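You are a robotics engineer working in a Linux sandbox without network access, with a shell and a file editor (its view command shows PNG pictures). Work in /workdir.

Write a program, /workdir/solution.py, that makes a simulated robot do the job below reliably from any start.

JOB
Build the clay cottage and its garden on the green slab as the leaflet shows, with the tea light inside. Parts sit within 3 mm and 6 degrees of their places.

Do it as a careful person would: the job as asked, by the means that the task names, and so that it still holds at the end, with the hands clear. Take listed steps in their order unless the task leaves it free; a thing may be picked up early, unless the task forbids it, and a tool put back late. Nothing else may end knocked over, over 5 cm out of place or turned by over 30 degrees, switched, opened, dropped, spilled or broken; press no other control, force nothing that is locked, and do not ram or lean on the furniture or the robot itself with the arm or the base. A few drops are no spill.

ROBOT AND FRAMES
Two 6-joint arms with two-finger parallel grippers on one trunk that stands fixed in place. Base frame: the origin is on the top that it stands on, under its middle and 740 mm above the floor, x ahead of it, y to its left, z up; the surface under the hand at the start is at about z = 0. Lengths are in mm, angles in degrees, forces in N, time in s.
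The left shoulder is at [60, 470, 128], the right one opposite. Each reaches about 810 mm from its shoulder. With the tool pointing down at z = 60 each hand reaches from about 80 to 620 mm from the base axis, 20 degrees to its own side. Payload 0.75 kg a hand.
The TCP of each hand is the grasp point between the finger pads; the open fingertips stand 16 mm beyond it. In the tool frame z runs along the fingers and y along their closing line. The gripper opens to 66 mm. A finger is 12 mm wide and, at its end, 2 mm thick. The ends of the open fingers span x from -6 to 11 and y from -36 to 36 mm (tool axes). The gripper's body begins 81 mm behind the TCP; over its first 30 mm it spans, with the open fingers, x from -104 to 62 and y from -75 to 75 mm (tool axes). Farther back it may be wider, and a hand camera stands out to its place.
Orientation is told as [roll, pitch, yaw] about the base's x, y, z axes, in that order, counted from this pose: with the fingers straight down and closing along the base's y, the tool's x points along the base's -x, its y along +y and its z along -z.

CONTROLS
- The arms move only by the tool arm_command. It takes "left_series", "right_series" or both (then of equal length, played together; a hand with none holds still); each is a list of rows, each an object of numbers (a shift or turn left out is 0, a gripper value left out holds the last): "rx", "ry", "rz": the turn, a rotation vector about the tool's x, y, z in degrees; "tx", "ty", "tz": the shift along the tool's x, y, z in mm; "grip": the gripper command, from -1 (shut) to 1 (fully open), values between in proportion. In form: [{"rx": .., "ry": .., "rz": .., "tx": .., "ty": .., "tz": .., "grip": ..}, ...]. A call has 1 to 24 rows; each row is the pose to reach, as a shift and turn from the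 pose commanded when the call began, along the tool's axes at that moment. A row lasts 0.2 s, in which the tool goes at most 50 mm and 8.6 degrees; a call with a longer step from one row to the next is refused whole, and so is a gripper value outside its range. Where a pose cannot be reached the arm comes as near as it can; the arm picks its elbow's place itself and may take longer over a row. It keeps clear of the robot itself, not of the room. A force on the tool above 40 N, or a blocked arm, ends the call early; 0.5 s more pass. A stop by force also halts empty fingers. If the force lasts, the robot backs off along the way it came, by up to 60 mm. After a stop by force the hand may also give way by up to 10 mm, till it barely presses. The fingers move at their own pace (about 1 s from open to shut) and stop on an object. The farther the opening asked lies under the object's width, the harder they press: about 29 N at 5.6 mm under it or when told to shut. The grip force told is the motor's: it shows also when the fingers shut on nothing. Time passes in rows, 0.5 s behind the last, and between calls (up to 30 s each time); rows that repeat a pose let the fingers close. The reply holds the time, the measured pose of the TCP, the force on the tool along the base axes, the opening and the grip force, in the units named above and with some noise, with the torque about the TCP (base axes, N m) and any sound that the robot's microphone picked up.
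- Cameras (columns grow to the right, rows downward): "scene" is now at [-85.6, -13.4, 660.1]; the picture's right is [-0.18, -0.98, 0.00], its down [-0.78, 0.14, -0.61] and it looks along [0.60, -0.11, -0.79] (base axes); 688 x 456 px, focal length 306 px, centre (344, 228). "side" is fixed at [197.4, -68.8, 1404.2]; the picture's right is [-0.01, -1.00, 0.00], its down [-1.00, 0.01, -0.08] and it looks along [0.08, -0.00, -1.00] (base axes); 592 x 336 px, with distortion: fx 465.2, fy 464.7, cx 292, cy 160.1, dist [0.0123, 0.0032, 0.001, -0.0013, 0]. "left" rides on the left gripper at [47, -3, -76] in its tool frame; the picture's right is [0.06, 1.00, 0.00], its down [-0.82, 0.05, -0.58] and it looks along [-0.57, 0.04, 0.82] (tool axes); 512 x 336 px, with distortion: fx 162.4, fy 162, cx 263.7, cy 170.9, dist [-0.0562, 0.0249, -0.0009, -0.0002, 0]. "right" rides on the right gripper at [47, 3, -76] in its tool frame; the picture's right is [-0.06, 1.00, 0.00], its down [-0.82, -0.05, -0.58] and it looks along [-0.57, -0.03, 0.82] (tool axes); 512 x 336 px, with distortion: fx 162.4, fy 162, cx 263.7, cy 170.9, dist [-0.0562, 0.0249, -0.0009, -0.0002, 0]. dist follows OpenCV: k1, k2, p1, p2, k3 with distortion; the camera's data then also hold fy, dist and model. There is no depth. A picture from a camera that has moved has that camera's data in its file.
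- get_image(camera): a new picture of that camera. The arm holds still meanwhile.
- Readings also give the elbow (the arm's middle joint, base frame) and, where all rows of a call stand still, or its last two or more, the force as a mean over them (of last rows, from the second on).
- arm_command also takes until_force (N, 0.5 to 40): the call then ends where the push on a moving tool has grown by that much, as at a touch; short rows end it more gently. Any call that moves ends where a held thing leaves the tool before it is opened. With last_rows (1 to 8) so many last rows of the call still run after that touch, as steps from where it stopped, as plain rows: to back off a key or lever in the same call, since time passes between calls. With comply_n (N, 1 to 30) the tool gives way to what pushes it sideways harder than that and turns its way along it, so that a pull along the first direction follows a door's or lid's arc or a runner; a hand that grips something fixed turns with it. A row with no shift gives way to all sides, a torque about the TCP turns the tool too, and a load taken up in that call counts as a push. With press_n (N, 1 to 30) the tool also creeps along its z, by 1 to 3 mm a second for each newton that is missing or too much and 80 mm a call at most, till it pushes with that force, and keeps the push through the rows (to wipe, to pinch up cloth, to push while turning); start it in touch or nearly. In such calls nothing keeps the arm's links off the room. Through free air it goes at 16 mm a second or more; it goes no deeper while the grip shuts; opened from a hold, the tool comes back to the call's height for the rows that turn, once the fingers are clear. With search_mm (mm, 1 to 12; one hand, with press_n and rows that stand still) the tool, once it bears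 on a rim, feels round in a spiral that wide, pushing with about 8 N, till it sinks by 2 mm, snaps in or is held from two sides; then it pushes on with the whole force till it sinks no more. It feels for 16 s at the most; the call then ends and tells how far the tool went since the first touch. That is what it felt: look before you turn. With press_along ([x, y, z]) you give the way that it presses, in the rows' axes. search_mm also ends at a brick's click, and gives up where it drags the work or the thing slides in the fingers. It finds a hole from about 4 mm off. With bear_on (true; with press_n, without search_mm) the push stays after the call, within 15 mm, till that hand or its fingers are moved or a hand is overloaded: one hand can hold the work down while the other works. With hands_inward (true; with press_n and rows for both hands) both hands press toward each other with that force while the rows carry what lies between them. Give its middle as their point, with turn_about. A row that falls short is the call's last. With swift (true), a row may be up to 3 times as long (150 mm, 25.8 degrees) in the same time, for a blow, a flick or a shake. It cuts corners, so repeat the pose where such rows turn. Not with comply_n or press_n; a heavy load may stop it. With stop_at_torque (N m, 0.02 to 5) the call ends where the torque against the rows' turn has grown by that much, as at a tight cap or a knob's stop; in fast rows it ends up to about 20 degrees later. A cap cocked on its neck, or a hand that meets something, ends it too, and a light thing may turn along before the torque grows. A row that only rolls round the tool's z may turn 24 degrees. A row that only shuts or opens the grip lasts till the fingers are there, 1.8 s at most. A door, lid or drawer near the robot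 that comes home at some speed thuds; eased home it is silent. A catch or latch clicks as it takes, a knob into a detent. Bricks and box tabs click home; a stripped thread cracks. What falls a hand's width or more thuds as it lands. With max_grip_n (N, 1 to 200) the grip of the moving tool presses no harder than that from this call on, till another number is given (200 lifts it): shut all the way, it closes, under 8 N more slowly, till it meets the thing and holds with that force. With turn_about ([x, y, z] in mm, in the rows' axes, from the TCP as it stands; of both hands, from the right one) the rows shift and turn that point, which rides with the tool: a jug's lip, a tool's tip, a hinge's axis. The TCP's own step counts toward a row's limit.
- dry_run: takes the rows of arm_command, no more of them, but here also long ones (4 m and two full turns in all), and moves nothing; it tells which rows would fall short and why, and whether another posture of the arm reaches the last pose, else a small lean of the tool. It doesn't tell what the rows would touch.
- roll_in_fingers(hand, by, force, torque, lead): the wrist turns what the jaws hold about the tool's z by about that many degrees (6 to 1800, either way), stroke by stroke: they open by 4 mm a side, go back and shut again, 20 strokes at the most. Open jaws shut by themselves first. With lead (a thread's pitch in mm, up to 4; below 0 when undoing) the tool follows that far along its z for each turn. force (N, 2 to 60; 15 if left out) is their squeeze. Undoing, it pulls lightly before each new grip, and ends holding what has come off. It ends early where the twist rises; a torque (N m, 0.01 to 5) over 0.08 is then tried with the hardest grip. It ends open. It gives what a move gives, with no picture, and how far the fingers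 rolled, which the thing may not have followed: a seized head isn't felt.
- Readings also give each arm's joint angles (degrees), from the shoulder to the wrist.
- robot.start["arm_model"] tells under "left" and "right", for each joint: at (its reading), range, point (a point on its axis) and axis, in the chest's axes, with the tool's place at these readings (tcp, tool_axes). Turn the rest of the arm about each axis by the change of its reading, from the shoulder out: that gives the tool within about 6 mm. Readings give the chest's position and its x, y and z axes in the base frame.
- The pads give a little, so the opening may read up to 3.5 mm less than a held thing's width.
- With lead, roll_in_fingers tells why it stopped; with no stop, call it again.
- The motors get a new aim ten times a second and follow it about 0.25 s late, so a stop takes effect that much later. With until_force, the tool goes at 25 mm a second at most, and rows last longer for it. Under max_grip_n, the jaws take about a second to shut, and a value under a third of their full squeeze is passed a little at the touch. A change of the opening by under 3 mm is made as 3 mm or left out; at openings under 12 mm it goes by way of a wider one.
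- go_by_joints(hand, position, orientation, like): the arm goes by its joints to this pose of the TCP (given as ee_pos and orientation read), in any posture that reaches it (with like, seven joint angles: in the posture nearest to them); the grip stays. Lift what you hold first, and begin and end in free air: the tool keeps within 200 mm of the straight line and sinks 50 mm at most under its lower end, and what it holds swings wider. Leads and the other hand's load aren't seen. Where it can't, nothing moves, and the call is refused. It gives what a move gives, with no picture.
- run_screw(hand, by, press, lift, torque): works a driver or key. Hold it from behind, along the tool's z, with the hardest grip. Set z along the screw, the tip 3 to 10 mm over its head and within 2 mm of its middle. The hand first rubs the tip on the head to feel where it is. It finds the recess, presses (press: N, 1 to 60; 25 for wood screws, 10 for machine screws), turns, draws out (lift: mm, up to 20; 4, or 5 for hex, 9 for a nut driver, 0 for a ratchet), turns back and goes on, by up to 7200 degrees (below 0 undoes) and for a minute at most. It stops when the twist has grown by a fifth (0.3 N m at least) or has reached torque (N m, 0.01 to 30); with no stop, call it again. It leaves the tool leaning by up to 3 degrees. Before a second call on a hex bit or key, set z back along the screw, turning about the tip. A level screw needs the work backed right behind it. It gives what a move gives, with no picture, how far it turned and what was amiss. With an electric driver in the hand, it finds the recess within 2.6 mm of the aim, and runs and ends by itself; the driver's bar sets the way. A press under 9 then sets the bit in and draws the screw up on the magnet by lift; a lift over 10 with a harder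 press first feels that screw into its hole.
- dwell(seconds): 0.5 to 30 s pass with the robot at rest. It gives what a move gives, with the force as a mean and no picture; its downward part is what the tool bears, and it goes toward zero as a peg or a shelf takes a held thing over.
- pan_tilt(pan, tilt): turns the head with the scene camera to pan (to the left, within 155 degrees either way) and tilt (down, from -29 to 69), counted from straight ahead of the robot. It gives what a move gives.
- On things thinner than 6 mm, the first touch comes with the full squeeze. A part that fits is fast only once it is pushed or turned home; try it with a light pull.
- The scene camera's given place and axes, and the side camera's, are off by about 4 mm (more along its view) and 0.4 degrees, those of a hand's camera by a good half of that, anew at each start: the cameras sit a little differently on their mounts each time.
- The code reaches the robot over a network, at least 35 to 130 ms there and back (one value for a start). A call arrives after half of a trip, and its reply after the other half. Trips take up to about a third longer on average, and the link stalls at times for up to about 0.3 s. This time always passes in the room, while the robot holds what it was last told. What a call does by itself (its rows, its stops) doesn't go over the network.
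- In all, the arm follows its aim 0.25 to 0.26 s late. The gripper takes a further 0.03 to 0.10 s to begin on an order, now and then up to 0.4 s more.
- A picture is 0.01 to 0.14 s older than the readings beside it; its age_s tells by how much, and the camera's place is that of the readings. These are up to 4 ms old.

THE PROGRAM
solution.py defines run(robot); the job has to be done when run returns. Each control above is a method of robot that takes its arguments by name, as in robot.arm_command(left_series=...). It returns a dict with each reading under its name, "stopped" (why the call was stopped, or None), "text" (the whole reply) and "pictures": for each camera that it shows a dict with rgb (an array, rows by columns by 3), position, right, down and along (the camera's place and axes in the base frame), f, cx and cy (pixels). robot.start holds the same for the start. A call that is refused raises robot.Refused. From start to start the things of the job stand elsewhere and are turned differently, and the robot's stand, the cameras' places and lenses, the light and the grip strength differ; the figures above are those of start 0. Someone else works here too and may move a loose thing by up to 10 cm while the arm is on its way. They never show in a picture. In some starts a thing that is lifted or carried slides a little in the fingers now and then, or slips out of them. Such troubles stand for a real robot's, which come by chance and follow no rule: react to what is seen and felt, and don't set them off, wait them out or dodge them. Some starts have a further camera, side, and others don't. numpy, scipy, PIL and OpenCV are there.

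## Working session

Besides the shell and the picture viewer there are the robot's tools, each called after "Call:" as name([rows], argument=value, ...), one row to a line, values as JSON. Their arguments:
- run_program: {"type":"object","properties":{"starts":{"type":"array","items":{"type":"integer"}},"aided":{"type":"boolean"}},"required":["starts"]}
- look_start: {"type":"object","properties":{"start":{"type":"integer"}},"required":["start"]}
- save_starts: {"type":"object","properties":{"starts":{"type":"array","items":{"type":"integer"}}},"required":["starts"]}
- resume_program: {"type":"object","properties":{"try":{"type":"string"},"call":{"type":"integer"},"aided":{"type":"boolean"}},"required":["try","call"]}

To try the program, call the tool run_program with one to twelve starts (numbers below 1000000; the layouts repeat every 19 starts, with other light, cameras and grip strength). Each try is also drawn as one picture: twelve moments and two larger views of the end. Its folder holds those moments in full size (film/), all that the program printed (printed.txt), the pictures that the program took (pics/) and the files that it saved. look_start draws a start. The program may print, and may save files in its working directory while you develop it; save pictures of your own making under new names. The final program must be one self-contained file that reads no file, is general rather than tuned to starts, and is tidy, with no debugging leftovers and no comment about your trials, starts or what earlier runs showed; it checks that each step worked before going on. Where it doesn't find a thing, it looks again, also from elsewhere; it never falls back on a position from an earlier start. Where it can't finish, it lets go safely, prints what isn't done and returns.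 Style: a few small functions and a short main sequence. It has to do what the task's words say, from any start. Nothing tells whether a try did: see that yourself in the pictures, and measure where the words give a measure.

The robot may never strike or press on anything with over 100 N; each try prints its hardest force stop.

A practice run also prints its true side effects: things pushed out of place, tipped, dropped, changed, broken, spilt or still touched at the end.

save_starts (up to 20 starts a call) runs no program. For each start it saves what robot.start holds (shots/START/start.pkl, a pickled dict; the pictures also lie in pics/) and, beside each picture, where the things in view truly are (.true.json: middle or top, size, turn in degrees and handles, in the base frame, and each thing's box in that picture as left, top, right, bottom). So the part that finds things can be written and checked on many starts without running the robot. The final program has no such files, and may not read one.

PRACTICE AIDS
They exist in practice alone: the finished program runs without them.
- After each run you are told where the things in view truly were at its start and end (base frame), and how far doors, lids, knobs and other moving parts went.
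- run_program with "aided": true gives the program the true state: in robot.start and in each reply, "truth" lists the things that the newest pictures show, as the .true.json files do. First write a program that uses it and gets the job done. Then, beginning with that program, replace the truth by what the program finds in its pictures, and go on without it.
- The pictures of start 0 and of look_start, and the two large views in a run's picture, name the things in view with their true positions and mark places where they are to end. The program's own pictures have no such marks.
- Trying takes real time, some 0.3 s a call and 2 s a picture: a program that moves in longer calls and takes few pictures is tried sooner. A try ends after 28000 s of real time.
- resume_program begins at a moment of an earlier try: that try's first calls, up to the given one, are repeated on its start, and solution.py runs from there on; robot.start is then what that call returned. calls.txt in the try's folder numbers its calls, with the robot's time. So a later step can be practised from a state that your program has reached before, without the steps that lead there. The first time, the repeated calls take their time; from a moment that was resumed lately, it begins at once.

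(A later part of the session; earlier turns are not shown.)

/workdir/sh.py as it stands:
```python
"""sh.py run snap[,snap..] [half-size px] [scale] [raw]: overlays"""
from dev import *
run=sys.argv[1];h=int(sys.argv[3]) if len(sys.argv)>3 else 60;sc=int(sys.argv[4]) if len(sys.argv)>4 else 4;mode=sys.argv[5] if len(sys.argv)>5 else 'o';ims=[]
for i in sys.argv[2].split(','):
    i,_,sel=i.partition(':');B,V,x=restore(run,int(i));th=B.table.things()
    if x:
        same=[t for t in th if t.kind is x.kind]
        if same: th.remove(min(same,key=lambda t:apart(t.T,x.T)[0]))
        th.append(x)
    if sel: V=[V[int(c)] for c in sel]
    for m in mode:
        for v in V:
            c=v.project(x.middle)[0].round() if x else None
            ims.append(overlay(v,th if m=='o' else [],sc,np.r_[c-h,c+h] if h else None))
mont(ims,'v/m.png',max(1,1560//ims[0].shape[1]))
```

View /workdir/runs/013_start7/film.png

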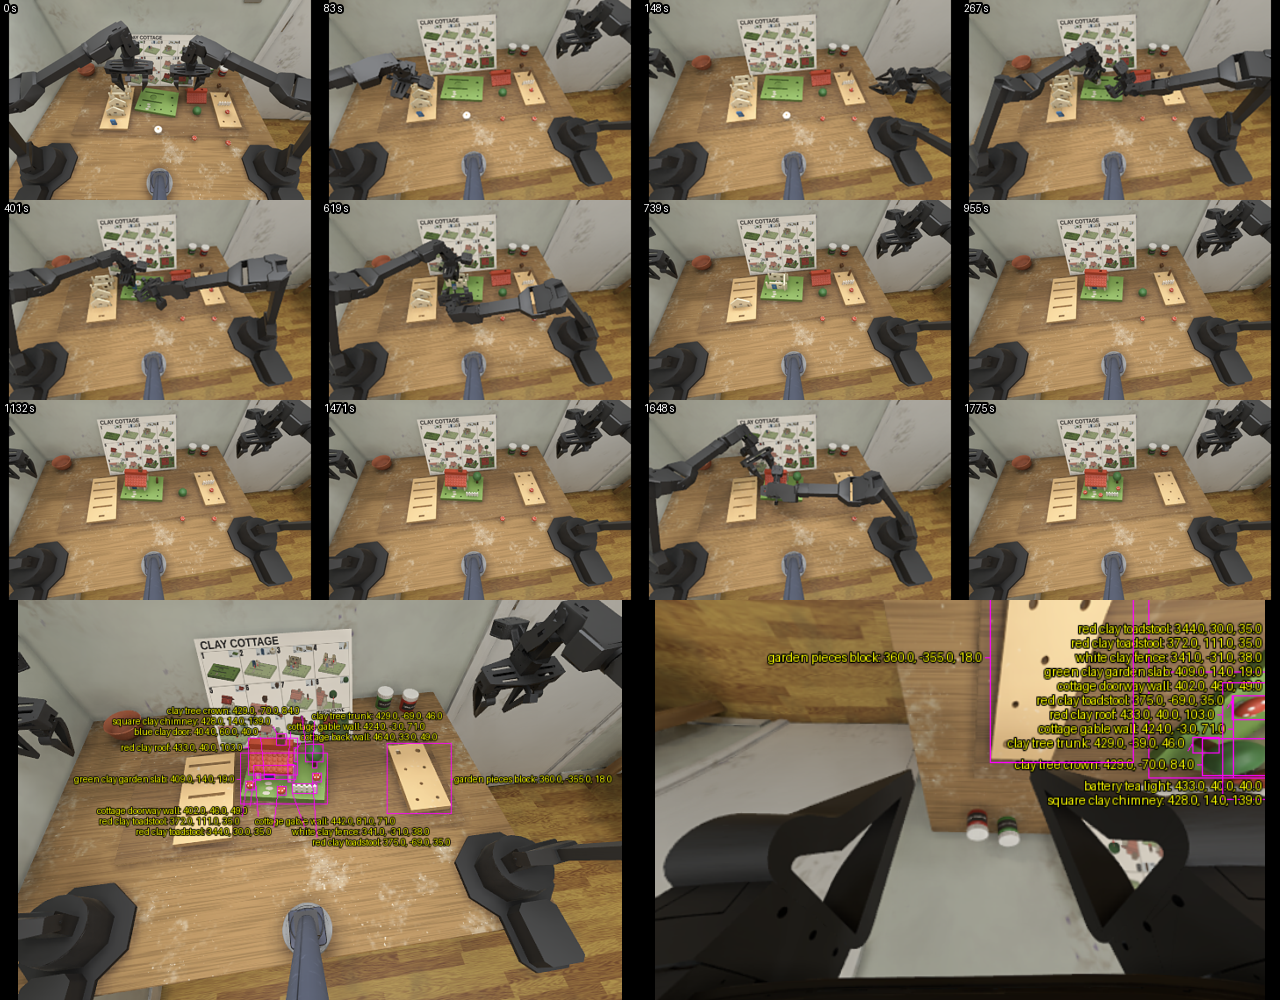

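```bash
cd /workdir && grep -E "FILL|gauge" runs/013_start7/notes.txt | grep -A1 FILL | grep -oE "FILL.*|#[0-9]+" | tr '\n' ' '; python sh.py 013_start7 29:012,69:012,78:012 52 5 o
```

```text
FILL tea light FILL tea light #8 FILL door #19 FILL back wall #29 FILL doorway wall #39 FILL gable #49 FILL gable #59 FILL roof #69 FILL chimney #78 FILL trunk #89 FILL crown #97 FILL crown #109 FILL fence #119 FILL toadstool #128 FILL toadstool #136 FILL toadstool #145 
```

View /workdir/v/m.png

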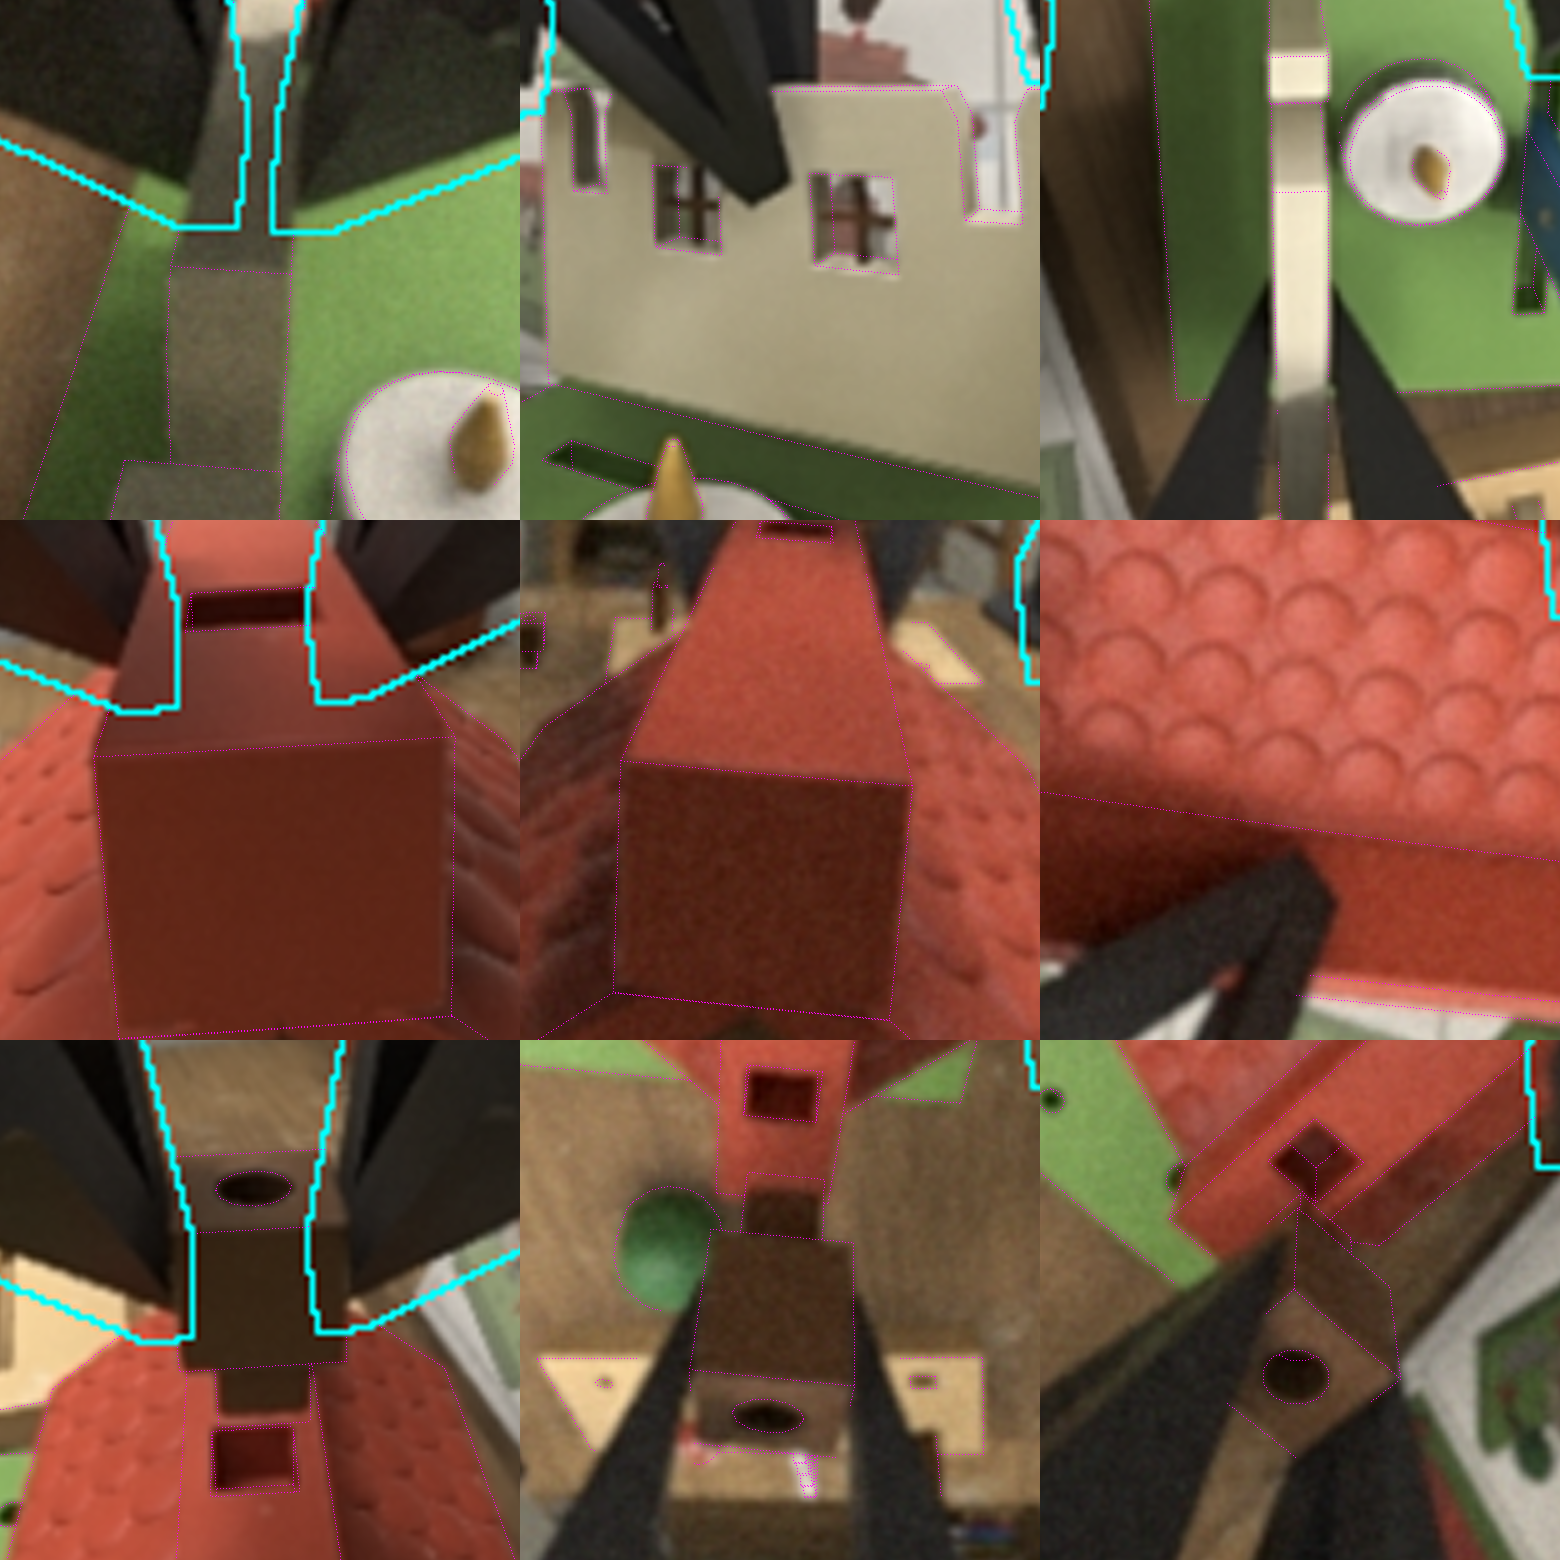

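```bash
cd /workdir && python sh.py 013_start7 89:012,97:012,119:012,128:012 43 3 ro
```

```text
(no output)
```

View /workdir/v/m.png

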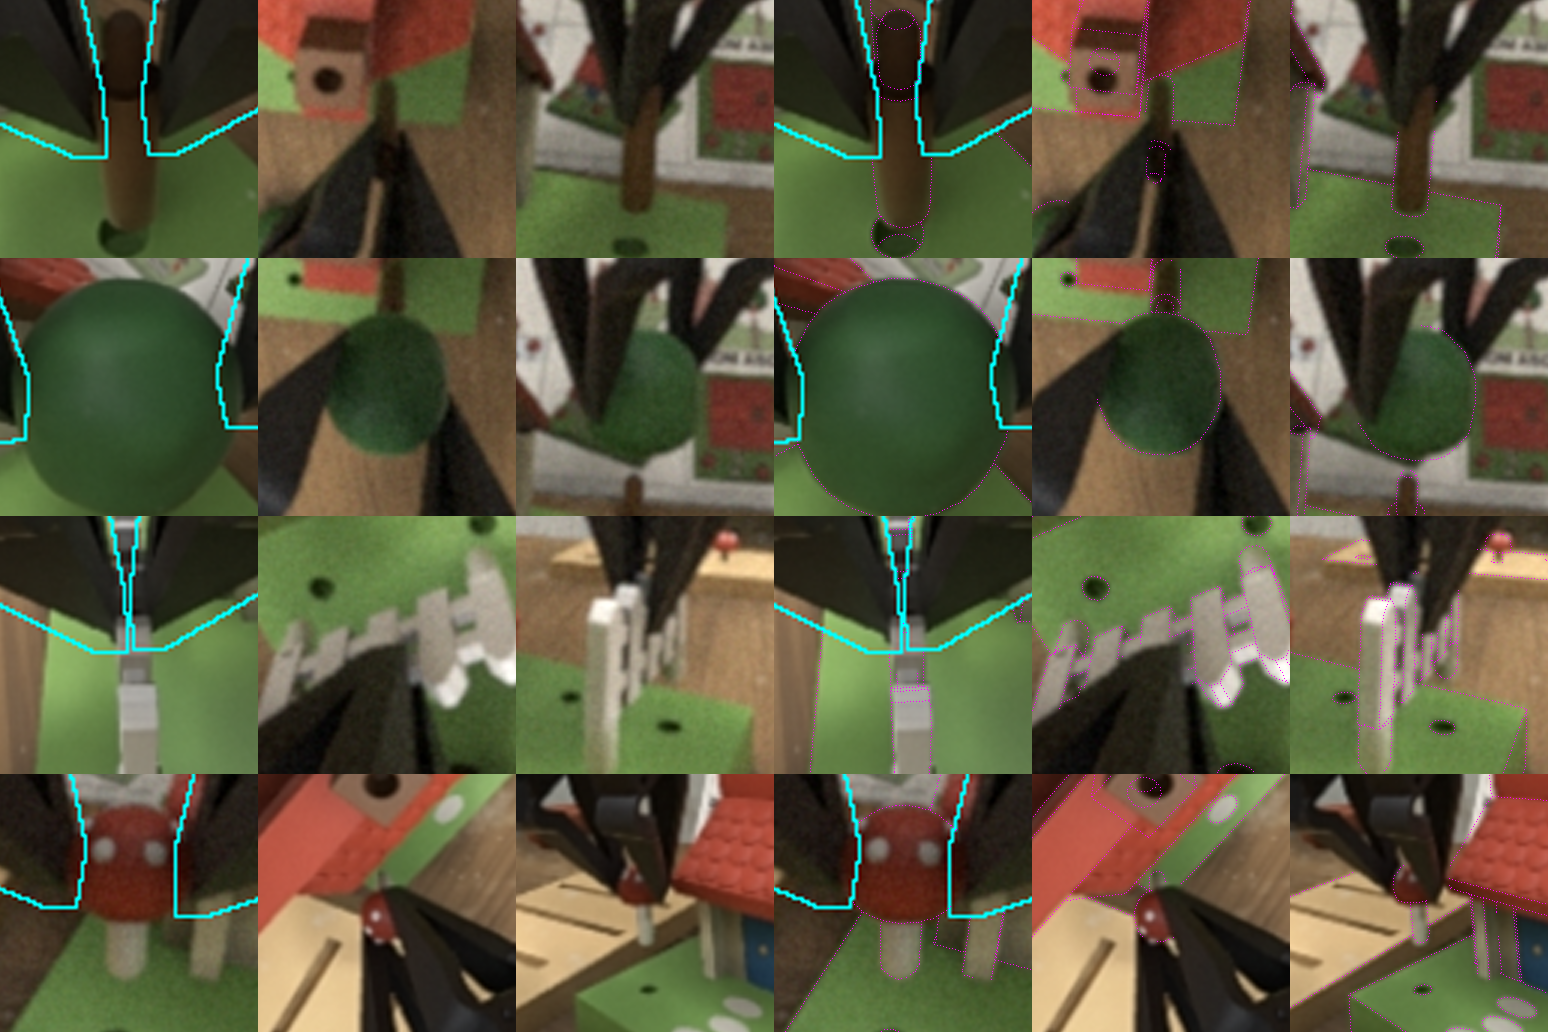

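```bash
cd /workdir && ls && wc -l src/*.py *.py && ls runs | tail -20
```

```text
__pycache__
dev.py
fitlib.py
harness.py
mk.sh
mock
mock.py
models.py
mont.py
nv.py
o1
o2
par.sh
pics
plot.py
rep.py
runs
sh.py
shots
solution.py
src
start0
t1.py
t10.py
t11.py
t12.py
t13.py
t14.py
t15.py
t16.py
t17.py
t2.py
t3.py
t4.py
t5.py
t6.py
t7.py
t8.py
t9.py
t_rect.py
v
x1.py
x2.py
x3.py
x4.py
x5.py
xlib.py
   210 src/a_geom.py
   116 src/b_kit.py
   233 src/c_arm.py
   139 src/d_view.py
   195 src/e_fit.py
   116 src/f_world.py
   199 src/g_look.py
   131 src/h_plan.py
   179 src/i_work.py
    73 dev.py
   129 fitlib.py
    39 harness.py
    86 mock.py
    49 models.py
    19 mont.py
    10 nv.py
    15 plot.py
    15 rep.py
    15 sh.py
  1557 solution.py
    13 t1.py
    16 t10.py
     4 t11.py
    22 t12.py
    14 t13.py
    13 t14.py
     8 t15.py
    16 t16.py
    23 t17.py
    14 t2.py
    38 t3.py
    28 t4.py
     8 t5.py
     9 t6.py
     9 t7.py
    21 t8.py
    19 t9.py
    16 t_rect.py
    21 x1.py
    38 x2.py
    41 x3.py
    28 x4.py
     9 x5.py
    77 xlib.py
  4030 total
007_start2
007_start3
008_start12
008_start15
008_start17
008_start18
008_start4
008_start7
008_start9
009_start1
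009_start2
010_start1
011_start1
011_start5
012_start1
012_start6
013_start1
013_start5
013_start6
013_start7
```

```bash
cd /workdir && cat src/a_geom.py src/b_kit.py
```

```text
"""Builds the clay cottage and its garden on the green slab.

The scene camera finds the kit, and both arms are calibrated on it with their hand cameras. Each part
is then measured from close by, picked up, lined up over its place under the eyes of both hands, set
in and checked. Lengths are in mm and angles in degrees; poses are 4x4 matrices in the base frame.
"""
import contextlib
import functools
import heapq
import itertools

import cv2
import numpy as np
from scipy import ndimage, optimize
from scipy.spatial.distance import cdist
from scipy.spatial.transform import Rotation


class Trouble(Exception):
    """A step has not worked."""


# ---------------------------------------------------------------- poses

UP = np.array([0.0, 0.0, 1.0])


def shift(x=0.0, y=0.0, z=0.0):
    T = np.eye(4)
    T[:3, 3] = x, y, z
    return T


def turn(x=0.0, y=0.0, z=0.0):
    """The turn by a rotation vector."""
    T = np.eye(4)
    T[:3, :3] = cv2.Rodrigues(np.radians([x, y, z]))[0]
    return T


def inv(T):
    out = np.eye(4)
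    out[:3, :3] = T[:3, :3].T
    out[:3, 3] = -T[:3, :3].T @ T[:3, 3]
    return out


def apply(T, points):
    return np.asarray(points) @ T[:3, :3].T + T[:3, 3]


def unit(v):
    return v / (np.linalg.norm(v, axis=-1, keepdims=True) + 1e-12)


def rotvec(T):
    return Rotation.from_matrix(T[:3, :3]).as_rotvec(degrees=True)


def nudged(T, step):
    """T shifted by step[:3] and turned about its own origin by step[3:], along the outer axes."""
    out = turn(*step[3:]) @ T
    out[:3, 3] = T[:3, 3] + step[:3]
    return out


def gap(A, B):
    """The step that nudges A into B."""
    return np.r_[B[:3, 3] - A[:3, 3], rotvec(B[:3, :3] @ A[:3, :3].T)]


def apart(A, B):
    step = gap(A, B)
    return np.linalg.norm(step[:3]), np.linalg.norm(step[3:])


def lean(T):
    return np.degrees(np.arccos(np.clip(T[2, 2], -1, 1)))


def heading(v):
    return np.degrees(np.arctan2(v[1], v[0]))


# ---------------------------------------------------------------- solids

def rect(x0, x1, y0, y1):
    return [(x0, y0), (x1, y0), (x1, y1), (x0, y1)]


def oval(x, y, rx, ry=None, n=20):
    a = np.arange(n) * 2 * np.pi / n
    grow = 1 + (np.pi / n) ** 2 / 3
    return list(zip(x + grow * rx * np.cos(a), y + grow * (ry or rx) * np.sin(a)))


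def level(loop, z):
    return np.array([(x, y, z) for x, y in loop], float)


def band(low, high, colour):
    n = len(low)
    return [([np.array([low[i], low[(i + 1) % n], high[(i + 1) % n], high[i]])], colour) for i in range(n)]


def loft(rings, colour):
    """The faces (loops, colour) of a solid through anticlockwise rings, given from the bottom up."""
    faces = [([rings[0][::-1]], colour)]
    for low, high in zip(rings, rings[1:]):
        faces += band(low, high, colour)
    return faces + [([rings[-1]], colour)]


def lathe(profile, colour, x=0.0, n=20):
    return loft([level(oval(x, 0, r, n=n), z) for r, z in profile], colour)


def prism(loop, z0, z1, colour, pockets=(), paints=()):
    """An upright prism with pockets (loop, depth) and painted patches (loop, colour) on top."""
    faces = loft([level(loop, z0), level(loop, z1)], colour)
    bottom, top = faces[0][0], faces[-1][0]
    for hole, depth in pockets:
        top.append(level(hole[::-1], z1))
        faces += band(level(hole[::-1], z1 - depth), top[-1], colour)
        if depth < z1 - z0:
            faces.append(([level(hole, z1 - depth)], colour))
        else:
            bottom.append(level(hole, z0))
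    for patch, paint in paints:
        top.append(level(patch[::-1], z1))
        faces.append(([level(patch, z1)], paint))
    return faces


def moved(T, faces):
    return [([apply(T, loop) for loop in loops], colour) for loops, colour in faces]


def panel(outline, thickness, colour, windows=()):
    """A standing plate with its outline in x and z."""
    half = thickness / 2
    return moved(turn(x=90), prism(outline, -half, half, colour, [(w, thickness) for w in windows]))


def mirrored(half):
    """A whole outline from its right half, given from the bottom up."""
    return list(half) + [(-x, z) for x, z in half[::-1] if x]


class Solid:
    """A polyhedron with its edges in short pieces; it tells what it hides and how far off points are."""

    FACETS = unit(np.array([d for d in itertools.product(range(-2, 3), repeat=3) if np.gcd.reduce(d) == 1]))

    def __init__(self, faces):
        a = np.vstack([loop for loops, _ in faces for loop in loops])
        b = np.vstack([np.roll(loop, -1, 0) for loops, _ in faces for loop in loops])
        owner = np.repeat(np.arange(len(faces)), [sum(map(len, loops)) for loops, _ in faces])
        first = np.searchsorted(owner, np.arange(len(faces)))
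        self.corners, self.owner = a, owner
        self.colours = np.array([colour for _, colour in faces])
        self.normals = unit(np.add.reduceat(np.cross(a, b), first))
        self.offsets = (self.normals * a[first]).sum(1)
        self.u = unit(np.cross(self.normals, [0.31, 0.57, 0.76]))
        self.v = np.cross(self.normals, self.u)
        self.flat = [(p * axis[owner]).sum(1) for p in (a, b) for axis in (self.u, self.v)]
        self.low, self.high = a.min(0), a.max(0)
        index = {tuple(key): i for i, key in enumerate(np.round(np.c_[a, b], 3) + 0.0)}
        twin = np.array([index.get(tuple(key), -1) for key in np.round(np.c_[b, a], 3) + 0.0])
        edges = np.flatnonzero(twin > np.arange(len(a)))
        counts = np.ceil(np.linalg.norm(b - a, axis=1)[edges] / 8).astype(int)
        edges = np.repeat(edges, counts)
        self.pieces = [a[edges] + (b - a)[edges] * np.concatenate([(np.arange(n) + end) / n for n in counts])[:, None]
                       for end in (0, 1)]
        self.sides = np.c_[owner[edges], owner[twin[edges]]]
        bend = (self.normals[self.sides[:, 0]] * self.normals[self.sides[:, 1]]).sum(1)
        self.painted = self.colours[self.sides[:, 0]] != self.colours[self.sides[:, 1]]
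        self.sharp = (bend < 0.75) | self.painted
        dots = np.vstack([a, self.pieces[0]])
        self.dots = dots[np.unique(np.round(dots / 4), axis=0, return_index=True)[1]]
        self.hull = (a @ self.FACETS.T).max(0)
        self.middle = (self.low + self.high) / 2

    def distance(self, points, radii, far):
        """The least distance of balls from the solid's hull, in its own frame, or far if it is more."""
        near = np.maximum(self.low - points, points - self.high).max(1) - radii < far
        return np.min((points[near] @ self.FACETS.T - self.hull).max(1) - radii[near], initial=far)

    def hides(self, eye, points):
        """Which of the points lie behind the solid as seen from the eye, all in its own frame."""
        rays = points - eye + 1e-9
        t0, t1 = (self.low - eye) / rays, (self.high - eye) / rays
        stop = 1 - 0.4 / np.linalg.norm(rays, axis=1)
        enter, leave = np.minimum(t0, t1).max(1), np.maximum(t0, t1).min(1)
        near = (enter < np.minimum(leave, stop)) & (leave > 0)
        out = np.zeros(len(points), bool)
        height = self.normals @ eye - self.offsets
        front = np.flatnonzero(height > 0)
        if near.any() and len(front):
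            rays = rays[near].T
            t = -height[front, None] / np.minimum(self.normals[front] @ rays, -1e-9)
            u, v = ((axis[front] @ eye)[:, None] + t * (axis[front] @ rays) for axis in (self.u, self.v))
            rim = np.flatnonzero(height[self.owner] > 0)
            face = np.searchsorted(front, self.owner[rim])
            ua, va, ub, vb = (c[rim, None] for c in self.flat)
            v = v[face]
            crossed = ((va > v) != (vb > v)) & (u[face] < ua + (v - va) * ((ub - ua) / (vb - va + 1e-12)))
            inside = np.logical_xor.reduceat(crossed, np.searchsorted(face, np.arange(len(front))))
            out[near] = (inside & (t < stop[near])).any(0)
        return out


# ---------------------------------------------------------------- the kit

HOUSE = shift(-30, 18)
TRUNK_HOLE = shift(78, 35)
TOADSTOOL_HOLES = [shift(88, -18), shift(-3, -67), shift(-88, -55)]
RACK_SLOTS = [shift(y=y, z=-12) for y in (105, 50, -5, -60, -115)]
BLOCK_HOLES = [shift(0, -35), shift(-28, -85), shift(28, -85)]
BLOCK_SOCKET = shift(-30, 85)


def slab_faces():
    pockets = [(rect(-87.4, 27.4, y - 4.4, y + 4.4), 10) for y in (-14, 50)]
    pockets += [(oval(*HOUSE[:2, 3], 19.5, n=28), 6), (oval(*TRUNK_HOLE[:2, 3], 7.35), 14)]
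    pockets += [(oval(*T[:2, 3], 4.4, n=14), 12) for T in TOADSTOOL_HOLES + [shift(30, -58), shift(86, -58)]]
    stones = [(oval(x, y, 10, 6), "white") for x, y in ((-44, -37), (-39, -53), (-45, -69))]
    return prism(rect(-112.5, 112.5, -82.5, 82.5), -20, 0, "lawn", pockets, stones)


def stand_faces(x, y, paint, pockets=()):
    faces = prism(rect(-x, x, -y, y), -18, 0, "wood", pockets)
    top, _ = faces.pop(5)
    return [(top, paint)] + faces


def wall_faces(windows, doorway=()):
    outline = mirrored([(57, 0), (57, 62), (50.1, 62), (47.7, 57), (47.7, 41), (38.3, 41), (38.3, 57), (35.9, 62)])
    return panel(outline + list(doorway), 8, "cream", [rect(x - 8, x + 8, 31.3, 47.4) for x in windows])


def gable_faces():
    outline = mirrored([(27.3, 0), (27.3, 31), (36.7, 31), (36.7, 0), (46, 0), (46, 48.2), (0, 85)])
    return panel(outline, 8, "cream", [rect(-8, 8, 28.2, 44.3)])


def roof_faces():
    slopes = panel(mirrored([(0, 40), (48, 0), (54, 7.7), (11, 44)]), 112.5, "red")
    ridge = prism(rect(-56.2, 56.2, -11, 11), 43.9, 64, "red", [(rect(19.5, 32.5, -6.5, 6.5), 13)])
    return moved(turn(z=90), slopes) + ridge


def fence_faces():
    picket = panel(mirrored([(4, 12.3), (4, 38.5), (1, 42)]), 6, "white")
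    faces = [face for x in range(-28, 29, 14) for face in moved(shift(x), picket)]
    for x, z in ((-28, 17.5), (28, 29.5)):
        faces += panel(rect(-27, 27, z, z + 4.8), 3.7, "white")
        faces += lathe([(2.25, 0), (4, 2.4), (4, 12.4)], "white", x, 12)
    return faces


class Kind:
    """A sort of thing: its shape, how many turns about z leave it the same, and the tilts in which it may rest."""

    def __init__(self, name, faces, symmetry=1, tilts=(0,)):
        self.name, self.faces, self.solid, self.tilts = name, faces, Solid(faces), tilts
        self.turns = [turn(z=360 * i / symmetry) for i in range(symmetry)]
        self.round = symmetry == ROUND
        self.paint = faces[0][1]
        painted = self.solid.corners[self.solid.colours[self.solid.owner] == self.paint]
        self.heart = (painted.min(0) + painted.max(0)) / 2
        self.girth = np.sort(np.ptp(painted, axis=0))[1:].mean() / 2
        self.radius = np.linalg.norm(self.solid.corners - self.heart, axis=1).max()


ROUND = 24
FLAT = (0, 90, -90)
BOARD = Kind("board", prism(rect(-440, 440, -165, 165), -9, 0, "wood"))
SLAB = Kind("slab", slab_faces())
RACK = Kind("rack", stand_faces(70, 140, "pine or cream"), 2)
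BLOCK = Kind("block", stand_faces(55, 115, "pine", [(oval(*T[:2, 3], 4.5, n=14), 12) for T in BLOCK_HOLES]
                                  + [(rect(-36.5, -23.5, 78.5, 91.5), 12)]))
DOOR = Kind("door", panel(mirrored([(12, 0), (12, 50), (9, 54.5)]), 8, "blue"), 2, FLAT)
LIGHT = Kind("tea light", lathe([(19, 0), (19, 17), (18, 18)], "white", n=28)
             + lathe([(2.7, 17.5), (4.3, 23.6), (1, 34)], "flame", n=10), ROUND, (0, 24, 90, 139))
FRONT = Kind("doorway wall", wall_faces([19], [(-27.3, 0), (-27.3, 51.4), (-0.7, 51.4), (-0.7, 0)]), 1, FLAT)
BACK = Kind("back wall", wall_faces([-18, 18]), 2, FLAT)
GABLE = Kind("gable", gable_faces(), 2, FLAT)
ROOF = Kind("roof", roof_faces(), 1, (0, 127, -127))
CHIMNEY = Kind("chimney", prism(rect(-6, 6, -6, 6), 0, 13.5, "brown")
               + prism(rect(-10, 10, -10, 10), 13, 32, "brown", [(oval(0, 0, 4.5, n=12), 8)]), 4, (0, 90, 180))
TRUNK = Kind("trunk", lathe([(7, 0), (7, 48), (4, 48.01), (4, 59), (2.8, 62)], "brown", n=16), ROUND, (0, 90))
CROWN = Kind("crown", lathe([(16.5, 0), (21.8, 7), (23.2, 17.4), (22.5, 26.5), (18.3, 35), (9.5, 42)], "leaf", n=24),
             ROUND, (0,))
FENCE = Kind("fence", fence_faces(), 2, FLAT)
TOADSTOOL = Kind("toadstool", lathe([(10.4, 22.3), (12, 26.9), (10.6, 32.9), (7.1, 36.2), (3, 37)], "red")
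                 + lathe([(2.25, 0), (4, 2.4), (4, 23)], "white", n=12), ROUND, (0, 71, 100, 135, 180))
RACK_LOAD = [BACK, FRONT, GABLE, GABLE, DOOR]
FULL_RACK = Kind("rack", RACK.faces + [face for kind, T in zip(RACK_LOAD, RACK_SLOTS) for face in moved(T, kind.faces)])


class Thing:
    """One thing on the table, with its pose once that is known."""

    def __init__(self, kind, T=None):
        self.kind, self.solid, self.T = kind, kind.solid, T

    @property
    def middle(self):
        return apply(self.T, self.solid.middle)

    def twin(self, T):
        """The pose nearest to its own in which the thing looks just as it would in the pose T."""
        if self.kind.round:
            M = inv(T) @ self.T
            return T @ turn(z=heading((M[0, 0] + M[1, 1], M[1, 0] - M[0, 1])))
        return max((T @ S for S in self.kind.turns), key=lambda twin: (twin * self.T)[:3, :3].sum())


def clearance(balls, things, far=30.0):
    """How far the balls (x, y, z, radius) keep off the table and the things."""
    points, radii = balls[:, :3], balls[:, 3]
    far = min(far, (points[:, 2] - radii).min())
    for thing in things:
        far = thing.solid.distance((points - thing.T[:3, 3]) @ thing.T[:3, :3], radii, far)
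    return far
```

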